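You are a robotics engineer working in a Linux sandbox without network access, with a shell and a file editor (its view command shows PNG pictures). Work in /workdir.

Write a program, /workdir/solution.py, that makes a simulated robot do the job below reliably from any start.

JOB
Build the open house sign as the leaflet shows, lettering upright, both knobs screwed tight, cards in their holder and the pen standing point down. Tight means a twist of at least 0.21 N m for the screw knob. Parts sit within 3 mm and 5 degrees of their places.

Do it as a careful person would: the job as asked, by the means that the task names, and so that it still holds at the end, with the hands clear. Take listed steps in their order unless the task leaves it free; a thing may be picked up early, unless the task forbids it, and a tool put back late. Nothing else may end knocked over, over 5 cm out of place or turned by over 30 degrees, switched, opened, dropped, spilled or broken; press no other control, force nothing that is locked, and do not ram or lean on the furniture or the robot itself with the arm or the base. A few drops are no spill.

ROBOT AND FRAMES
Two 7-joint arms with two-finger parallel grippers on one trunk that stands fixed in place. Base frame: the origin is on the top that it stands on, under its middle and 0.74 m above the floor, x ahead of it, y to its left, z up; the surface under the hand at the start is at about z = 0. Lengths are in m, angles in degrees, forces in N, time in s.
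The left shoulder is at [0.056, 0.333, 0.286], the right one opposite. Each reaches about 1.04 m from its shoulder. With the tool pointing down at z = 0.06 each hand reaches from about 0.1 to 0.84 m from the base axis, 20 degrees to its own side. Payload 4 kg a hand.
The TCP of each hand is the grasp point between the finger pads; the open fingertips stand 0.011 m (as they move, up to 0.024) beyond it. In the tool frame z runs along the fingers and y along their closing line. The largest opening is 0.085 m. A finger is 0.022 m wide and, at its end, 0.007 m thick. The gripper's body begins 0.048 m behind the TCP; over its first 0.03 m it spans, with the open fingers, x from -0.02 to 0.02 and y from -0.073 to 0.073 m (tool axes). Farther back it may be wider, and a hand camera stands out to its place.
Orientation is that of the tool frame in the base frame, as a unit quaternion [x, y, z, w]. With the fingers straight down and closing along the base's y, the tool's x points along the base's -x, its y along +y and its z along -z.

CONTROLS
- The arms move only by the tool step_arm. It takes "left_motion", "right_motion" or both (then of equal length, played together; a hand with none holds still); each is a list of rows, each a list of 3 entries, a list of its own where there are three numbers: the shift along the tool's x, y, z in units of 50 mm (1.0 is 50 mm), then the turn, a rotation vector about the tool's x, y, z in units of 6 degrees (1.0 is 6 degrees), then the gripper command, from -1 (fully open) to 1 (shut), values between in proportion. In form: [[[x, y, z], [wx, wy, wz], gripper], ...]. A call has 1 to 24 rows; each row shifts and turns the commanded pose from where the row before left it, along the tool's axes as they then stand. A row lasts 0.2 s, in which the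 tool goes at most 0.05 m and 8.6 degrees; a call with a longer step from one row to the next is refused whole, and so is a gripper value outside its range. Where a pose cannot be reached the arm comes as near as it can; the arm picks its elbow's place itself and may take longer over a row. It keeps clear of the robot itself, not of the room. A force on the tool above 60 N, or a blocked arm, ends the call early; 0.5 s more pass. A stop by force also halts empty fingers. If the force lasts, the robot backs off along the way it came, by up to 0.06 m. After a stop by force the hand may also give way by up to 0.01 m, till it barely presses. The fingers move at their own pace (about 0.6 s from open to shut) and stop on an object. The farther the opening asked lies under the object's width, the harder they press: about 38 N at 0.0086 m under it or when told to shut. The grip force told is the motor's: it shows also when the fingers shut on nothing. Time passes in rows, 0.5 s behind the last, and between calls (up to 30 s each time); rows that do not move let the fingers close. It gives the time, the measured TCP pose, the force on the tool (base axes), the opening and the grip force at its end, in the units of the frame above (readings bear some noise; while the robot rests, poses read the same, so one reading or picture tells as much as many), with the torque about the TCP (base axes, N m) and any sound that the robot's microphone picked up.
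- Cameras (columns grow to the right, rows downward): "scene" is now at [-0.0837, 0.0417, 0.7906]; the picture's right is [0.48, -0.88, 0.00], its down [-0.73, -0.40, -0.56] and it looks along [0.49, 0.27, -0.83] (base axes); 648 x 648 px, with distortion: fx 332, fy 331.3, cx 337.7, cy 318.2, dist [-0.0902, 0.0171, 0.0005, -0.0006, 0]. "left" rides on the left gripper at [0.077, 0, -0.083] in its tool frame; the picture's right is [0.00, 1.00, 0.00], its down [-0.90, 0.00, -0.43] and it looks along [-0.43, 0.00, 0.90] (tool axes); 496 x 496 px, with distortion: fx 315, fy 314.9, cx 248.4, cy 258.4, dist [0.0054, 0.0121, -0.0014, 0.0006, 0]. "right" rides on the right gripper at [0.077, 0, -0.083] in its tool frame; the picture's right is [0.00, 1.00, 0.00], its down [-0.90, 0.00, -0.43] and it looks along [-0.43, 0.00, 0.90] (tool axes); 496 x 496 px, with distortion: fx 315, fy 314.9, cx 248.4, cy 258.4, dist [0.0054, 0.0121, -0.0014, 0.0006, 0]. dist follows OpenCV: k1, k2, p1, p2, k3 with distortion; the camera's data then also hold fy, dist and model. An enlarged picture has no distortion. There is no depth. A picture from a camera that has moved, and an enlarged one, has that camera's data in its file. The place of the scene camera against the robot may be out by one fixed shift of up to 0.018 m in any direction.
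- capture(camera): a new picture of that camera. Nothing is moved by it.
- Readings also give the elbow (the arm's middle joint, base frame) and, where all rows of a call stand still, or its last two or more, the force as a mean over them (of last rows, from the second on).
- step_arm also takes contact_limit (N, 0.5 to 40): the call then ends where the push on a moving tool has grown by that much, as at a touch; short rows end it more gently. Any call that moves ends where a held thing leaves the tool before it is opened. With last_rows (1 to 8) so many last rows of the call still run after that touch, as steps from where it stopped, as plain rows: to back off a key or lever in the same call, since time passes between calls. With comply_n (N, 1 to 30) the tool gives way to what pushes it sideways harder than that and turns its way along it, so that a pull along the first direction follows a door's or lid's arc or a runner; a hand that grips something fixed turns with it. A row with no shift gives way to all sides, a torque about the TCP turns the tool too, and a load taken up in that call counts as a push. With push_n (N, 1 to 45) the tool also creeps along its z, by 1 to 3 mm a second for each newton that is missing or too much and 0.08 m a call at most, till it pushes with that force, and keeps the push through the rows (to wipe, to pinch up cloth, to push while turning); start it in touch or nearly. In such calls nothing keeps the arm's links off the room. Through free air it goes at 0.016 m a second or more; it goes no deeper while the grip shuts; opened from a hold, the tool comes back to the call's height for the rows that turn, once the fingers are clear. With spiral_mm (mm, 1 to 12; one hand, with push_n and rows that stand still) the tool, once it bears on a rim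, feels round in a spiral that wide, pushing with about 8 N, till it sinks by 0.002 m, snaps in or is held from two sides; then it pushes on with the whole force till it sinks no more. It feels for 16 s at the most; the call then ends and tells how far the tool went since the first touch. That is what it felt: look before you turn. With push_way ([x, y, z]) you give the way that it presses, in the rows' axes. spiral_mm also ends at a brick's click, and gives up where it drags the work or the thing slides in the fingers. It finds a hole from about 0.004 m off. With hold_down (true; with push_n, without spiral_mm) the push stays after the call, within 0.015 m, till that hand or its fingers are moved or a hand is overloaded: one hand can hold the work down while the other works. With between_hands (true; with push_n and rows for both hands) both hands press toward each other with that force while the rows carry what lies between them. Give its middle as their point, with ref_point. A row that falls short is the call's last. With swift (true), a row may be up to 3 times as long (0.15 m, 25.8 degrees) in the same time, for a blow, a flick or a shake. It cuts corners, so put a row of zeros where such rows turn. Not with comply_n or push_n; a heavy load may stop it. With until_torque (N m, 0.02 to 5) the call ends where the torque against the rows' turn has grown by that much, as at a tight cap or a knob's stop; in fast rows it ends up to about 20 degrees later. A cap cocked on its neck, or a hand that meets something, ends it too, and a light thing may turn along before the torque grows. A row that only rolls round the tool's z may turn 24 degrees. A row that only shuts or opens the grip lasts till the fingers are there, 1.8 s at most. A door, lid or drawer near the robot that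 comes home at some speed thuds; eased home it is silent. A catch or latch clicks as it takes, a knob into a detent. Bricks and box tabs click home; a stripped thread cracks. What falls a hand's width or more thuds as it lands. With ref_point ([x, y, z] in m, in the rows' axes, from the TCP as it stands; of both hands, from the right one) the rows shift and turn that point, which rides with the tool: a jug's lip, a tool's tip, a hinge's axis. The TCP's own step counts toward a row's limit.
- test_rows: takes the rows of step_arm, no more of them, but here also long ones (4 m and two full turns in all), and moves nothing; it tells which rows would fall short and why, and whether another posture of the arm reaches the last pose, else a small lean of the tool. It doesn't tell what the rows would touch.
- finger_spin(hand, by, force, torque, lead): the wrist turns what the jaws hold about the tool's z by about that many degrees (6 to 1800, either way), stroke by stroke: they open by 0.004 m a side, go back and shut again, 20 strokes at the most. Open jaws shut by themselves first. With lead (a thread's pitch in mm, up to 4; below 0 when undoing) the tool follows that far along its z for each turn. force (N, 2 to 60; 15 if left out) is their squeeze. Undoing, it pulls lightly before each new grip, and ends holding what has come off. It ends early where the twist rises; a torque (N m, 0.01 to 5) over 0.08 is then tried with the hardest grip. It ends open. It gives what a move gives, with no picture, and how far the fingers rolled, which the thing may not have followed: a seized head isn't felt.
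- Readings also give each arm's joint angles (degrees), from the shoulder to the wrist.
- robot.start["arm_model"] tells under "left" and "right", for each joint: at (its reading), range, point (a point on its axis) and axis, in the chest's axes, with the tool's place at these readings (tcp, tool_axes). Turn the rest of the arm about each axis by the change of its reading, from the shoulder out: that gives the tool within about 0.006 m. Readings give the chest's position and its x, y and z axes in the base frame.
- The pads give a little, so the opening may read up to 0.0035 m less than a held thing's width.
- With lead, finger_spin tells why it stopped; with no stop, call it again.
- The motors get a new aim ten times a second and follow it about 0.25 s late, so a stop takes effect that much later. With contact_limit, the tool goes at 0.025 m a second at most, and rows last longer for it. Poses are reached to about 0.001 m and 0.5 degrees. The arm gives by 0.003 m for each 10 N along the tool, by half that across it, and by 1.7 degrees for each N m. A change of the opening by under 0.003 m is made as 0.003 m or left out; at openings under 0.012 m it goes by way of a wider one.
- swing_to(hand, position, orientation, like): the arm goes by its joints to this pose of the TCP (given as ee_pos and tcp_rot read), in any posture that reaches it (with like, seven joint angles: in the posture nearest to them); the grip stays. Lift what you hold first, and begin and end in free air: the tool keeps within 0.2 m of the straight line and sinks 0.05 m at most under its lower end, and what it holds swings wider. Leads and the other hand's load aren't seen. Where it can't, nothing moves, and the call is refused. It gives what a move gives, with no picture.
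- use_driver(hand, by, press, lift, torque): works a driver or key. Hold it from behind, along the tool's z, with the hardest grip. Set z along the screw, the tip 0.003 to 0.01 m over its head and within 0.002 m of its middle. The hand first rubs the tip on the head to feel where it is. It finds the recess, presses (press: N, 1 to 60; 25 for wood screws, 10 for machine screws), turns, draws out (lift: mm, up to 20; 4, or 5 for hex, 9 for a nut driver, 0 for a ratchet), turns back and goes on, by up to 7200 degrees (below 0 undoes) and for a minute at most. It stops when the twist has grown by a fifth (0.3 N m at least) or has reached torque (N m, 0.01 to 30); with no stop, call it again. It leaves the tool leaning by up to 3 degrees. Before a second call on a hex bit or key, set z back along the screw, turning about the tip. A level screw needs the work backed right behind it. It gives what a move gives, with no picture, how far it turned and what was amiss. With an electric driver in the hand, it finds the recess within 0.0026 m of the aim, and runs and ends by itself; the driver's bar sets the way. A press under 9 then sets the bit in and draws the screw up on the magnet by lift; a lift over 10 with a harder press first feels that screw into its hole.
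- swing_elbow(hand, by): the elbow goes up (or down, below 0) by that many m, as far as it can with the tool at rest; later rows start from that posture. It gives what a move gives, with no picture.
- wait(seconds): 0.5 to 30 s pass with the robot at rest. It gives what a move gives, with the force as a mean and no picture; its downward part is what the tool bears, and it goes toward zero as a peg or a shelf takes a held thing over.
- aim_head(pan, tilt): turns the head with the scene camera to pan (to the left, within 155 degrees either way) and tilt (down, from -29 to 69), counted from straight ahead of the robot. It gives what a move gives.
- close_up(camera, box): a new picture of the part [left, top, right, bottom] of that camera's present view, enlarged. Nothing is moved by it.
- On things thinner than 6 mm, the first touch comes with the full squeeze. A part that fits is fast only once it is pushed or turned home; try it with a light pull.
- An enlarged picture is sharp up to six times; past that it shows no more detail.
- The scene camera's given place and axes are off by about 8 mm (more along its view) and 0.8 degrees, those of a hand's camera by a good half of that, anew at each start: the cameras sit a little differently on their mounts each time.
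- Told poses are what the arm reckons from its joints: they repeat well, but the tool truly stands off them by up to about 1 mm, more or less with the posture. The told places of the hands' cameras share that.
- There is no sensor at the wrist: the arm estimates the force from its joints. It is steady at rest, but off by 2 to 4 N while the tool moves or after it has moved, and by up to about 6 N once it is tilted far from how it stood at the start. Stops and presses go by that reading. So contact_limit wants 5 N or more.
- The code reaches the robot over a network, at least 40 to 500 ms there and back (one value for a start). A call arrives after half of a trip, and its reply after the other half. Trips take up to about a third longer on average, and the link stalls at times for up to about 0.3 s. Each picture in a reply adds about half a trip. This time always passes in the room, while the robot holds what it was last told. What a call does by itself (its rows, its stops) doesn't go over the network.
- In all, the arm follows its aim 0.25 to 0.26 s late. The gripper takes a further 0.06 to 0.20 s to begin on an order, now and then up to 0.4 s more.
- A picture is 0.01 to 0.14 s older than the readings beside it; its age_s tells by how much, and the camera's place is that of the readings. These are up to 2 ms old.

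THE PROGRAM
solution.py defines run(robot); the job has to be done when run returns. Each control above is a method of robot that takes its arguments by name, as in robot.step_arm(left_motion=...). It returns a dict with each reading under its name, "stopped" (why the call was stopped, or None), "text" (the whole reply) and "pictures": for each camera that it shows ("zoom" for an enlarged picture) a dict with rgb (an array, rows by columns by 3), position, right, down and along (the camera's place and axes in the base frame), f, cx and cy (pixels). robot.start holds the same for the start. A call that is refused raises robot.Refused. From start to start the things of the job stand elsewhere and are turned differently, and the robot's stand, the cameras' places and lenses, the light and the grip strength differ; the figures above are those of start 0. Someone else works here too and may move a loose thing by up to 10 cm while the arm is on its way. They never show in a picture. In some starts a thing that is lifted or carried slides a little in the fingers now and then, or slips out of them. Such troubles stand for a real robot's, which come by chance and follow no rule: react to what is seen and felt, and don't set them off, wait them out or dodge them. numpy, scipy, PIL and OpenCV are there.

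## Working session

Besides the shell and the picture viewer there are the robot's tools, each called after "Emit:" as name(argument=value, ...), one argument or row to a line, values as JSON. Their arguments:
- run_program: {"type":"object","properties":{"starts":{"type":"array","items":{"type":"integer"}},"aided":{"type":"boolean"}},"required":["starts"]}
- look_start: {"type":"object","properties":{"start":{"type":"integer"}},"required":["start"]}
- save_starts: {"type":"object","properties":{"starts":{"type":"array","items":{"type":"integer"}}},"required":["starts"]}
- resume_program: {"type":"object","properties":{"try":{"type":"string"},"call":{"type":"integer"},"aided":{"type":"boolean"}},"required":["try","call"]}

Start 0 reads:
t: 0.0
left_ee_pos: [0.1704, 0.6626, 0.303]
left_tcp_rot: [0.001, 1.0, 0.0, 0.0]
left_wrist_force: [0.0, 0.0, 0.0]
left_ft_torque: [0.0, 0.0, 0.0]
left_grip_width: 0.0853
left_finger_force: 0.0
left_joint angles: [-52.4, 6.6, 22.0, 100.7, -2.5, 73.2, -104.9]
left_elbow: [0.0859, 0.3729, 0.7039]
right_ee_pos: [0.3713, 0.0623, 0.2375]
right_tcp_rot: [0.0, 1.0, 0.0, 0.001]
right_wrist_force: [0.0, 0.0, 0.0]
right_ft_torque: [0.0, 0.0, 0.0]
right_grip_width: 0.0853
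right_finger_force: 0.0
right_joint angles: [50.9, 29.1, -0.9, 80.6, 0.6, 70.2, 128.1]
right_elbow: [0.193, -0.1749, 0.6531]
chest position: [-0.0, -0.0001, 0.2858]
chest axes: [[1.0, -0.0002, 0.0], [0.0002, 1.0, 0.0], [0.0, 0.0, 1.0]]
head pan, tilt: [28.6, 56.0]
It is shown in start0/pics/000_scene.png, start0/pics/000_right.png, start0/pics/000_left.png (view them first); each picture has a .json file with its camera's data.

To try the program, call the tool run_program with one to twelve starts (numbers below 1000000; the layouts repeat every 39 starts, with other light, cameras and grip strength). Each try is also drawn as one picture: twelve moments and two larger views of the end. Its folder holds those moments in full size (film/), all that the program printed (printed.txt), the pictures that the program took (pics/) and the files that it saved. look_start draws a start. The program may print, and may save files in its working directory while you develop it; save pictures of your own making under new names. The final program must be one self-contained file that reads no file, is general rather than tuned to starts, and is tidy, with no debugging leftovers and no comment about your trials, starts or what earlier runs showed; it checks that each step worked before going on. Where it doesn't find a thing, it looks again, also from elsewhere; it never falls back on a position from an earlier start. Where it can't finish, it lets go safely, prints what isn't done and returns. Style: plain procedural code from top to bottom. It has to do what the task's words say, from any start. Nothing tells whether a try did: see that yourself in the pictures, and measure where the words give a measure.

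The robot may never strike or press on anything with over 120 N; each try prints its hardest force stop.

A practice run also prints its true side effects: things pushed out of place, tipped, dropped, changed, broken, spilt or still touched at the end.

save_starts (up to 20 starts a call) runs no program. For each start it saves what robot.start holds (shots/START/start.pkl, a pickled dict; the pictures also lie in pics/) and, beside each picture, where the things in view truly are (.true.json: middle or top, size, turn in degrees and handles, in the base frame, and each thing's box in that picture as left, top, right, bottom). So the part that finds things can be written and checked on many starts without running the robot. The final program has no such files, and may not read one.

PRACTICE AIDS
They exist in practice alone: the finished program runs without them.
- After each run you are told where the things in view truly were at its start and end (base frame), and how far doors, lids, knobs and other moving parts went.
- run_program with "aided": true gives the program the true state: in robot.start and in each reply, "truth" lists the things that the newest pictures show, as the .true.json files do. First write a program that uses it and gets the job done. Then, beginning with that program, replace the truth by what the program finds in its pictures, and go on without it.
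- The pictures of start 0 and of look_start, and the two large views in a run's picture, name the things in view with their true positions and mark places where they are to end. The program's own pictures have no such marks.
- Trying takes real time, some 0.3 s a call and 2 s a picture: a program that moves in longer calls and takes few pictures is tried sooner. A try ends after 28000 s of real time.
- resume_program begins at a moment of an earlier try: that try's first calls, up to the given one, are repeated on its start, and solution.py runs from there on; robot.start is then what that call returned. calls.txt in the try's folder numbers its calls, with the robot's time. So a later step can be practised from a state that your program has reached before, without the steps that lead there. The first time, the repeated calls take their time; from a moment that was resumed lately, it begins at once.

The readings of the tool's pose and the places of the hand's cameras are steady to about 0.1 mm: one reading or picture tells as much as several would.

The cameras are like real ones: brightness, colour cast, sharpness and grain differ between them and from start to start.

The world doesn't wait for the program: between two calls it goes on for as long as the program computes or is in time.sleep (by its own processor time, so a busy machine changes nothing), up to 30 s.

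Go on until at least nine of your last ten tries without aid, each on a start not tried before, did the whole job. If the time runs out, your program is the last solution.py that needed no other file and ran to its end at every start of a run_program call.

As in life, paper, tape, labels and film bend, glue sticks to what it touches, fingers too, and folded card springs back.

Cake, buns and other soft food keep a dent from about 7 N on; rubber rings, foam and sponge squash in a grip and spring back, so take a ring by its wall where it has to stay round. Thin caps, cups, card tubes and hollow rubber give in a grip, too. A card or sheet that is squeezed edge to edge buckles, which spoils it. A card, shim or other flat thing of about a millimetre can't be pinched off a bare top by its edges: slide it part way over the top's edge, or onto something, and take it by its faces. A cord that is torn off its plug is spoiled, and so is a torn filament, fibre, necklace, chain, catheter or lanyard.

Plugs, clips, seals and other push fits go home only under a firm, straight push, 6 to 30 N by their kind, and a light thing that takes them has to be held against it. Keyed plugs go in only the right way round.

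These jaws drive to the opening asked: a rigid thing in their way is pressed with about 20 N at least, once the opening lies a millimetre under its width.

```bash
cd /workdir; ls -laR . | head -50; cat start0/pics/*.json; nproc; free -g; python3 --version
```

```text
.:
total 16
drwxr-xr-x  4 agent agent 4096 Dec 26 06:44 .
drwxr-xr-x 22 root  root  4096 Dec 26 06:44 ..
drwxr-xr-x  2 agent agent 4096 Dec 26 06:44 pics
drwxr-xr-x  3 agent agent 4096 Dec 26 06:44 start0

./pics:
total 8
drwxr-xr-x 2 agent agent 4096 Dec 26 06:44 .
drwxr-xr-x 4 agent agent 4096 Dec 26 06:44 ..

./start0:
total 12
drwxr-xr-x 3 agent agent 4096 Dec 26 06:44 .
drwxr-xr-x 4 agent agent 4096 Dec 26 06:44 ..
drwxr-xr-x 2 agent agent 4096 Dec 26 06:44 pics

./start0/pics:
total 1224
drwxr-xr-x 2 agent agent   4096 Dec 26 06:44 .
drwxr-xr-x 3 agent agent   4096 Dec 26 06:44 ..
-rw-r--r-- 1 agent agent    270 Jan  1  1970 000_left.json
-rw-r--r-- 1 agent agent 277833 Jan  1  1970 000_left.png
-rw-r--r-- 1 agent agent    272 Jan  1  1970 000_right.json
-rw-r--r-- 1 agent agent 292103 Jan  1  1970 000_right.png
-rw-r--r-- 1 agent agent    276 Jan  1  1970 000_scene.json
-rw-r--r-- 1 agent agent 658997 Jan  1  1970 000_scene.png
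{"position": [0.0933, 0.6624, 0.3859], "right": [0.0003, 1.0, -0.0008], "down": [0.9033, 0.0, 0.4291], "along": [0.4291, -0.0009, -0.9033], "f": 315.0, "cx": 248.4, "cy": 258.4, "fy": 314.9, "dist": [0.0054, 0.0121, -0.0014, 0.0006, 0], "model": "radial", "age_s": 0.12}{"position": [0.2936, 0.0616, 0.3213], "right": [-0.0012, 1.0, -0.0017], "down": [0.902, 0.0018, 0.4316], "along": [0.4317, -0.001, -0.902], "f": 315.0, "cx": 248.4, "cy": 258.4, "fy": 314.9, "dist": [0.0054, 0.0121, -0.0014, 0.0006, 0], "model": "radial", "age_s": 0.113}{"position": [-0.0837, 0.0417, 0.7906], "right": [0.4789, -0.8779, 0.0], "down": [-0.7277, -0.397, -0.5593], "along": [0.491, 0.2678, -0.8289], "f": 332.0, "cx": 337.7, "cy": 318.2, "fy": 331.3, "dist": [-0.0902, 0.0171, 0.0005, -0.0006, 0], "model": "radial", "age_s": 0.112}2
               total        used        free      shared  buff/cache   available
Mem:               3           0           3           0           0           3
Swap:              0           0           0
Python 3.13.15
```

View /workdir/start0/pics/000_scene.png

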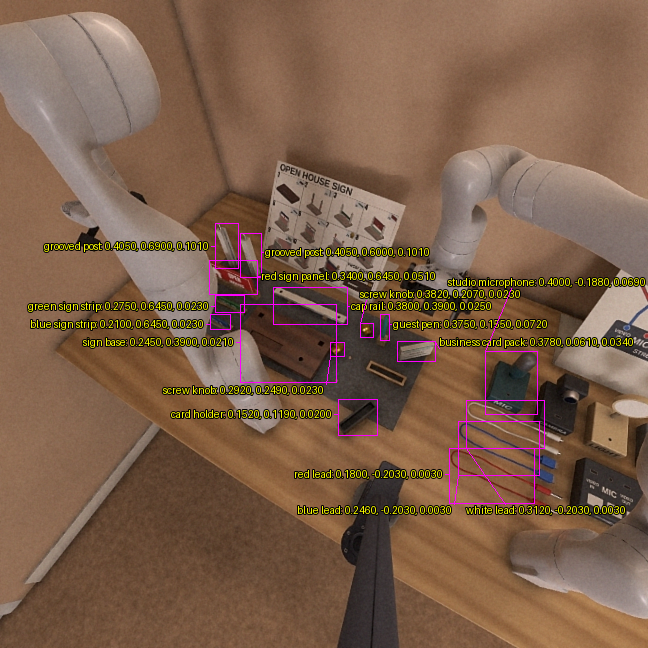

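View /workdir/start0/pics/000_right.png

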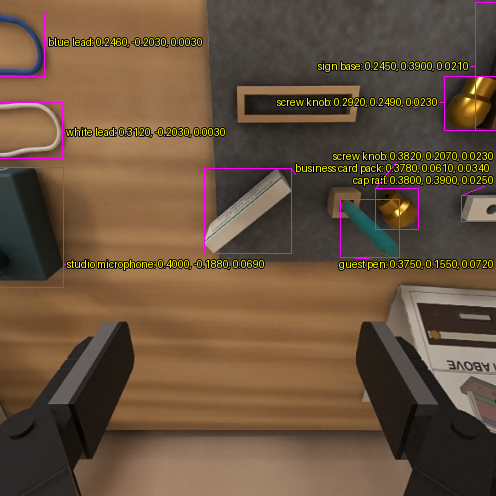

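View /workdir/start0/pics/000_left.png

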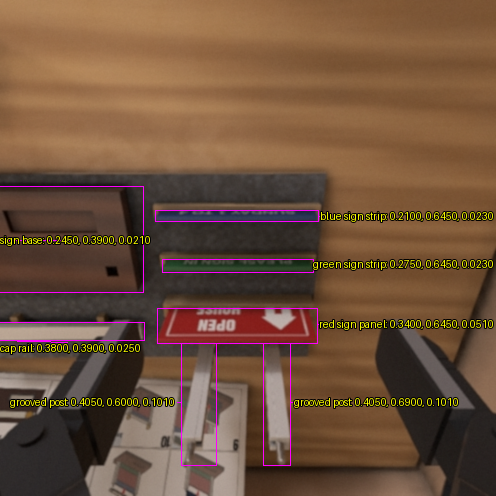

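Emit:
save_starts(
  starts=[0,1,2,3,4,5,6,7,8,9,10,11,12,13,14,15,16,17,18,19],
)

```text
shots/0: start.pkl, pics/000_scene.true.json, pics/000_right.true.json, pics/000_left.true.json
shots/1: start.pkl, pics/000_scene.true.json, pics/000_right.true.json, pics/000_left.true.json
shots/2: start.pkl, pics/000_scene.true.json, pics/000_right.true.json, pics/000_left.true.json
shots/3: start.pkl, pics/000_scene.true.json, pics/000_right.true.json, pics/000_left.true.json
shots/4: start.pkl, pics/000_scene.true.json, pics/000_right.true.json, pics/000_left.true.json
shots/5: start.pkl, pics/000_scene.true.json, pics/000_right.true.json, pics/000_left.true.json
shots/6: start.pkl, pics/000_scene.true.json, pics/000_right.true.json, pics/000_left.true.json
shots/7: start.pkl, pics/000_scene.true.json, pics/000_right.true.json, pics/000_left.true.json
shots/8: start.pkl, pics/000_scene.true.json, pics/000_right.true.json, pics/000_left.true.json
shots/9: start.pkl, pics/000_scene.true.json, pics/000_right.true.json, pics/000_left.true.json
shots/10: start.pkl, pics/000_scene.true.json, pics/000_right.true.json, pics/000_left.true.json
shots/11: start.pkl, pics/000_scene.true.json, pics/000_right.true.json, pics/000_left.true.json
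shots/12: start.pkl, pics/000_scene.true.json, pics/000_right.true.json, pics/000_left.true.json
shots/13: start.pkl, pics/000_scene.true.json, pics/000_right.true.json, pics/000_left.true.json
shots/14: start.pkl, pics/000_scene.true.json, pics/000_right.true.json, pics/000_left.true.json
shots/15: start.pkl, pics/000_scene.true.json, pics/000_right.true.json, pics/000_left.true.json
shots/16: start.pkl, pics/000_scene.true.json, pics/000_right.true.json, pics/000_left.true.json
shots/17: start.pkl, pics/000_scene.true.json, pics/000_right.true.json, pics/000_left.true.json
shots/18: start.pkl, pics/000_scene.true.json, pics/000_right.true.json, pics/000_left.true.json
shots/19: start.pkl, pics/000_scene.true.json, pics/000_right.true.json, pics/000_left.true.json
```

Emit:
look_start(
  start=1,
)

```text
t: 0.0
left_ee_pos: [0.363, 0.5522, 0.3675]
left_tcp_rot: [0.0, 1.0, 0.0, 0.0]
left_wrist_force: [0.0, 0.0, 0.0]
left_ft_torque: [0.0, 0.0, 0.0]
left_grip_width: 0.0851
left_finger_force: 0.0
left_joint angles: [-20.8, 8.3, 18.8, 86.6, -2.7, 85.5, -140.5]
left_elbow: [0.117, 0.3579, 0.702]
right_ee_pos: [0.376, 0.0057, 0.3639]
right_tcp_rot: [0.0, 1.0, 0.0, 0.0]
right_wrist_force: [0.0, 0.0, 0.0]
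right_ft_torque: [0.0, 0.0, 0.0]
right_grip_width: 0.0851
right_finger_force: 0.0
right_joint angles: [49.0, 20.3, 3.8, 70.9, -1.3, 88.8, 134.6]
right_elbow: [0.16, -0.2232, 0.68]
chest position: [0.0001, -0.0, 0.2856]
chest axes: [[1.0, 0.0, 0.0], [0.0, 1.0, 0.0], [0.0, 0.0, 1.0]]
head pan, tilt: [41.7, 58.1]
pictures: runs/002_start1/pics/000_scene.png, runs/002_start1/pics/000_right.png, runs/002_start1/pics/000_left.png
```

```bash
cd /workdir; cat shots/0/pics/000_scene.true.json; echo; python3 -c "
import pickle
s=pickle.load(open('shots/0/start.pkl','rb'))
for k,v in s.items():
    if k=='pictures':
        for c,p in v.items(): print(c,{a:(b if a!='rgb' else b.shape) for a,b in p.items()})
    else: print(k,':',v)
"
```

```text
{"time_s": 0.0, "things": [{"name": "grooved post", "centre": [0.405, 0.69, 0.101], "size": [0.02, 0.02, 0.184], "yaw": -90.0, "tilt": 0, "foot_top_z": [0.009, 0.193], "box": [215, 223, 238, 268]}, {"name": "grooved post", "centre": [0.405, 0.6, 0.101], "size": [0.02, 0.02, 0.184], "yaw": 90.0, "tilt": 0, "foot_top_z": [0.009, 0.193], "box": [240, 233, 261, 277]}, {"name": "green sign strip", "centre": [0.275, 0.645, 0.023], "size": [0.186, 0.006, 0.03], "yaw": -90.0, "tilt": 0, "foot_top_z": [0.008, 0.038], "box": [215, 295, 244, 312]}, {"name": "red sign panel", "centre": [0.34, 0.645, 0.051], "size": [0.186, 0.006, 0.086], "yaw": -90.0, "tilt": 0, "foot_top_z": [0.008, 0.094], "box": [209, 260, 257, 294]}, {"name": "blue sign strip", "centre": [0.21, 0.645, 0.023], "size": [0.186, 0.006, 0.03], "yaw": -90.0, "tilt": 0, "foot_top_z": [0.008, 0.038], "box": [210, 314, 230, 329]}, {"name": "cap rail", "centre": [0.38, 0.39, 0.025], "size": [0.236, 0.022, 0.01], "yaw": -90.0, "tilt": 0, "foot_top_z": [0.02, 0.03], "box": [273, 287, 347, 324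]}, {"name": "card holder", "centre": [0.152, 0.119, 0.02], "size": [0.1, 0.026, 0.028], "yaw": 154.0, "tilt": 7, "foot_top_z": [0.0, 0.041], "box": [338, 399, 377, 435]}, {"name": "business card pack", "centre": [0.378, 0.061, 0.034], "size": [0.089, 0.014, 0.051], "yaw": -50.0, "tilt": 0, "foot_top_z": [0.008, 0.059], "box": [397, 341, 435, 361]}, {"name": "guest pen", "centre": [0.375, 0.155, 0.072], "size": [0.011, 0.011, 0.128], "yaw": -90.0, "tilt": 0, "foot_top_z": [0.008, 0.136], "box": [380, 314, 389, 340]}, {"name": "screw knob", "centre": [0.292, 0.249, 0.023], "size": [0.03, 0.03, 0.037], "yaw": 74.0, "tilt": 90, "foot_top_z": [0.006, 0.04], "box": [330, 342, 344, 356]}, {"name": "screw knob", "centre": [0.382, 0.207, 0.023], "size": [0.03, 0.03, 0.037], "yaw": 139.0, "tilt": 90, "foot_top_z": [0.006, 0.04], "box": [360, 323, 373, 337]}, {"name": "studio microphone", "centre": [0.4, -0.188, 0.069], "size": [0.084, 0.11, 0.137], "yaw": -90.0, "tilt": 0, "foot_top_z": [0.0, 0.137], "box": [485, 351, 537, 414]}, {"name": "white lead", "centre": [0.312, -0.203, 0.003], "corners": [[0.329, -0.299, 0.006], [0.323, -0.119, 0.002], [0.294, -0.119, 0.002], [0.295, -0.299, 0.006]], "top_z": 0.007, "box": [466, 400, 544, 448]}, {"name": "blue lead", "centre": [0.246, -0.203, 0.003], "corners": [[0.263, -0.299, 0.006], [0.263, -0.12, 0.002], [0.234, -0.118, 0.002], [0.229, -0.299, 0.006]], "top_z": 0.006, "box": [458, 421, 539, 475]}, {"name": "sign base", "centre": [0.245, 0.39, 0.021], "size": [0.25, 0.13, 0.026], "yaw": -90.0, "tilt": 0, "foot_top_z": [0.008, 0.034], "box": [240, 304, 336, 382]}, {"name": "red lead", "centre": [0.18, -0.203, 0.003], "corners": [[0.197, -0.299, 0.007], [0.191, -0.119, 0.002], [0.163, -0.12, 0.002], [0.163, -0.299, 0.007]], "top_z": 0.008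, "box": [449, 448, 534, 503]}]}
stopped : None
text : t: 0.0
left_ee_pos: [0.1704, 0.6626, 0.303]
left_tcp_rot: [0.001, 1.0, 0.0, 0.0]
left_wrist_force: [0.0, 0.0, 0.0]
left_ft_torque: [0.0, 0.0, 0.0]
left_grip_width: 0.0853
left_finger_force: 0.0
left_joint angles: [-52.4, 6.6, 22.0, 100.7, -2.5, 73.2, -104.9]
left_elbow: [0.0859, 0.3729, 0.7039]
right_ee_pos: [0.3713, 0.0623, 0.2375]
right_tcp_rot: [0.0, 1.0, 0.0, 0.001]
right_wrist_force: [0.0, 0.0, 0.0]
right_ft_torque: [0.0, 0.0, 0.0]
right_grip_width: 0.0853
right_finger_force: 0.0
right_joint angles: [50.9, 29.1, -0.9, 80.6, 0.6, 70.2, 128.1]
right_elbow: [0.193, -0.1749, 0.6531]
chest position: [-0.0, -0.0001, 0.2858]
chest axes: [[1.0, -0.0002, 0.0], [0.0002, 1.0, 0.0], [0.0, 0.0, 1.0]]
head pan, tilt: [28.6, 56.0]
t : 0.0
left_ee_pos : [0.1704, 0.6626, 0.303]
left_tcp_rot : [0.001, 1.0, 0.0, 0.0]
left_wrist_force : [0.0, 0.0, 0.0]
left_ft_torque : [0.0, 0.0, 0.0]
left_grip_width : 0.0853
left_finger_force : 0.0
left_joint angles : [-52.4, 6.6, 22.0, 100.7, -2.5, 73.2, -104.9]
left_elbow : [0.0859, 0.3729, 0.7039]
right_ee_pos : [0.3713, 0.0623, 0.2375]
right_tcp_rot : [0.0, 1.0, 0.0, 0.001]
right_wrist_force : [0.0, 0.0, 0.0]
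right_ft_torque : [0.0, 0.0, 0.0]
right_grip_width : 0.0853
right_finger_force : 0.0
right_joint angles : [50.9, 29.1, -0.9, 80.6, 0.6, 70.2, 128.1]
right_elbow : [0.193, -0.1749, 0.6531]
chest position : [-0.0, -0.0001, 0.2858]
chest axes : [[1.0, -0.0002, 0.0], [0.0002, 1.0, 0.0], [0.0, 0.0, 1.0]]
head pan, tilt : [28.6, 56.0]
scene {'position': array([-0.0837,  0.0417,  0.7906]), 'right': array([ 0.4789, -0.8779,  0.    ]), 'down': array([-0.7277, -0.397 , -0.5593]), 'along': array([ 0.491 ,  0.2678, -0.8289]), 'f': 332.0, 'cx': 337.7, 'cy': 318.2, 'fy': 331.3, 'dist': array([-0.0902,  0.0171,  0.0005, -0.0006,  0.    ]), 'model': 'radial', 'age_s': 0.112, 'rgb': (648, 648, 3)}
right {'position': array([0.2936, 0.0616, 0.3213]), 'right': array([-0.0012,  1.    , -0.0017]), 'down': array([0.902 , 0.0018, 0.4316]), 'along': array([ 0.4317, -0.001 , -0.902 ]), 'f': 315.0, 'cx': 248.4, 'cy': 258.4, 'fy': 314.9, 'dist': array([ 0.0054,  0.0121, -0.0014,  0.0006,  0.    ]), 'model': 'radial', 'age_s': 0.113, 'rgb': (496, 496, 3)}
left {'position': array([0.0933, 0.6624, 0.3859]), 'right': array([ 3.e-04,  1.e+00, -8.e-04]), 'down': array([0.9033, 0.    , 0.4291]), 'along': array([ 4.291e-01, -9.000e-04, -9.033e-01]), 'f': 315.0, 'cx': 248.4, 'cy': 258.4, 'fy': 314.9, 'dist': array([ 0.0054,  0.0121, -0.0014,  0.0006,  0.    ]), 'model': 'radial', 'age_s': 0.12, 'rgb': (496, 496, 3)}
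arm_model : {'left': {'at': [-52.41, 6.56, 21.99, 100.69, -2.55, 73.25, -104.94], 'range': [[-175.0, 175.0], [-126.0, 126.0], [-175.0, 175.0], [2.0, 145.0], [-175.0, 175.0], [-117.0, 117.0], [-175.0, 175.0]], 'point': [[0.06, 0.33, -0.1283], [0.0557, 0.3333, 0.0], [0.0653, 0.3562, 0.209], [0.0861, 0.3735, 0.4178], [0.1439, 0.5646, 0.3574], [0.1703, 0.6625, 0.3269], [0.1704, 0.6624, 0.1594]], 'axis': [[0.0, 0.0, -1.0], [-0.7924, 0.6101, 0.0], [0.0697, 0.0905, 0.9935], [-0.9617, 0.2709, 0.0428], [0.2477, 0.9249, -0.2883], [-0.9659, 0.2587, 0.0002], [-0.0002, -0.0001, -1.0]], 'slides': [False, False, False, False, False, False, False], 'tcp': [0.1704, 0.6624, 0.0174], 'tool_axes': [[-1.0, 0.0009, 0.0002], [0.0009, 1.0, -0.0001], [-0.0002, -0.0001, -1.0]]}, 'right': {'at': [50.9, 29.12, -0.93, 80.65, 0.62, 70.17, 128.13], 'range': [[-175.0, 175.0], [-126.0, 126.0], [-175.0, 175.0], [2.0, 145.0], [-175.0, 175.0], [-117.0, 117.0], [-175.0, 175.0]], 'point': [[0.06, -0.33, -0.1283], [0.0642, -0.3334, 0.0], [0.1337, -0.258, 0.1838], [0.1933, -0.1746, 0.3677], [0.3094, -0.0163, 0.2972], [0.3708, 0.0622, 0.2614], [0.3711, 0.0622, 0.0939]], 'axis': [[0.0, 0.0, 1.0], [-0.776, 0.6307, 0.0], [-0.3069, -0.3777, -0.8736], [-0.7848, 0.6197, 0.0079], [-0.5811, -0.7403, 0.3382], [-0.7871, 0.6168, -0.0023], [-0.0025, 0.0006, 1.0]], 'slides': [False, False, False, False, False, False, False], 'tcp': [0.3714, 0.0621, -0.0481], 'tool_axes': [[-1.0, -0.0009, -0.0025], [-0.0009, 1.0, -0.0006], [0.0025, -0.0006, -1.0]]}}
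```

Emit:
save_starts(
  starts=[20,21,22,23,24,25,26,27,28,29,30,31,32,33,34,35,36,37,38],
)

```text
shots/20: start.pkl, pics/000_scene.true.json, pics/000_right.true.json, pics/000_left.true.json
shots/21: start.pkl, pics/000_scene.true.json, pics/000_right.true.json, pics/000_left.true.json
shots/22: start.pkl, pics/000_scene.true.json, pics/000_right.true.json, pics/000_left.true.json
shots/23: start.pkl, pics/000_scene.true.json, pics/000_right.true.json, pics/000_left.true.json
shots/24: start.pkl, pics/000_scene.true.json, pics/000_right.true.json, pics/000_left.true.json
shots/25: start.pkl, pics/000_scene.true.json, pics/000_right.true.json, pics/000_left.true.json
shots/26: start.pkl, pics/000_scene.true.json, pics/000_right.true.json, pics/000_left.true.json
shots/27: start.pkl, pics/000_scene.true.json, pics/000_right.true.json, pics/000_left.true.json
shots/28: start.pkl, pics/000_scene.true.json, pics/000_right.true.json, pics/000_left.true.json
shots/29: start.pkl, pics/000_scene.true.json, pics/000_right.true.json, pics/000_left.true.json
shots/30: start.pkl, pics/000_scene.true.json, pics/000_right.true.json, pics/000_left.true.json
shots/31: start.pkl, pics/000_scene.true.json, pics/000_right.true.json, pics/000_left.true.json
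shots/32: start.pkl, pics/000_scene.true.json, pics/000_right.true.json, pics/000_left.true.json
shots/33: start.pkl, pics/000_scene.true.json, pics/000_right.true.json, pics/000_left.true.json
shots/34: start.pkl, pics/000_scene.true.json, pics/000_right.true.json, pics/000_left.true.json
shots/35: start.pkl, pics/000_scene.true.json, pics/000_right.true.json, pics/000_left.true.json
shots/36: start.pkl, pics/000_scene.true.json, pics/000_right.true.json, pics/000_left.true.json
shots/37: start.pkl, pics/000_scene.true.json, pics/000_right.true.json, pics/000_left.true.json
shots/38: start.pkl, pics/000_scene.true.json, pics/000_right.true.json, pics/000_left.true.json
```

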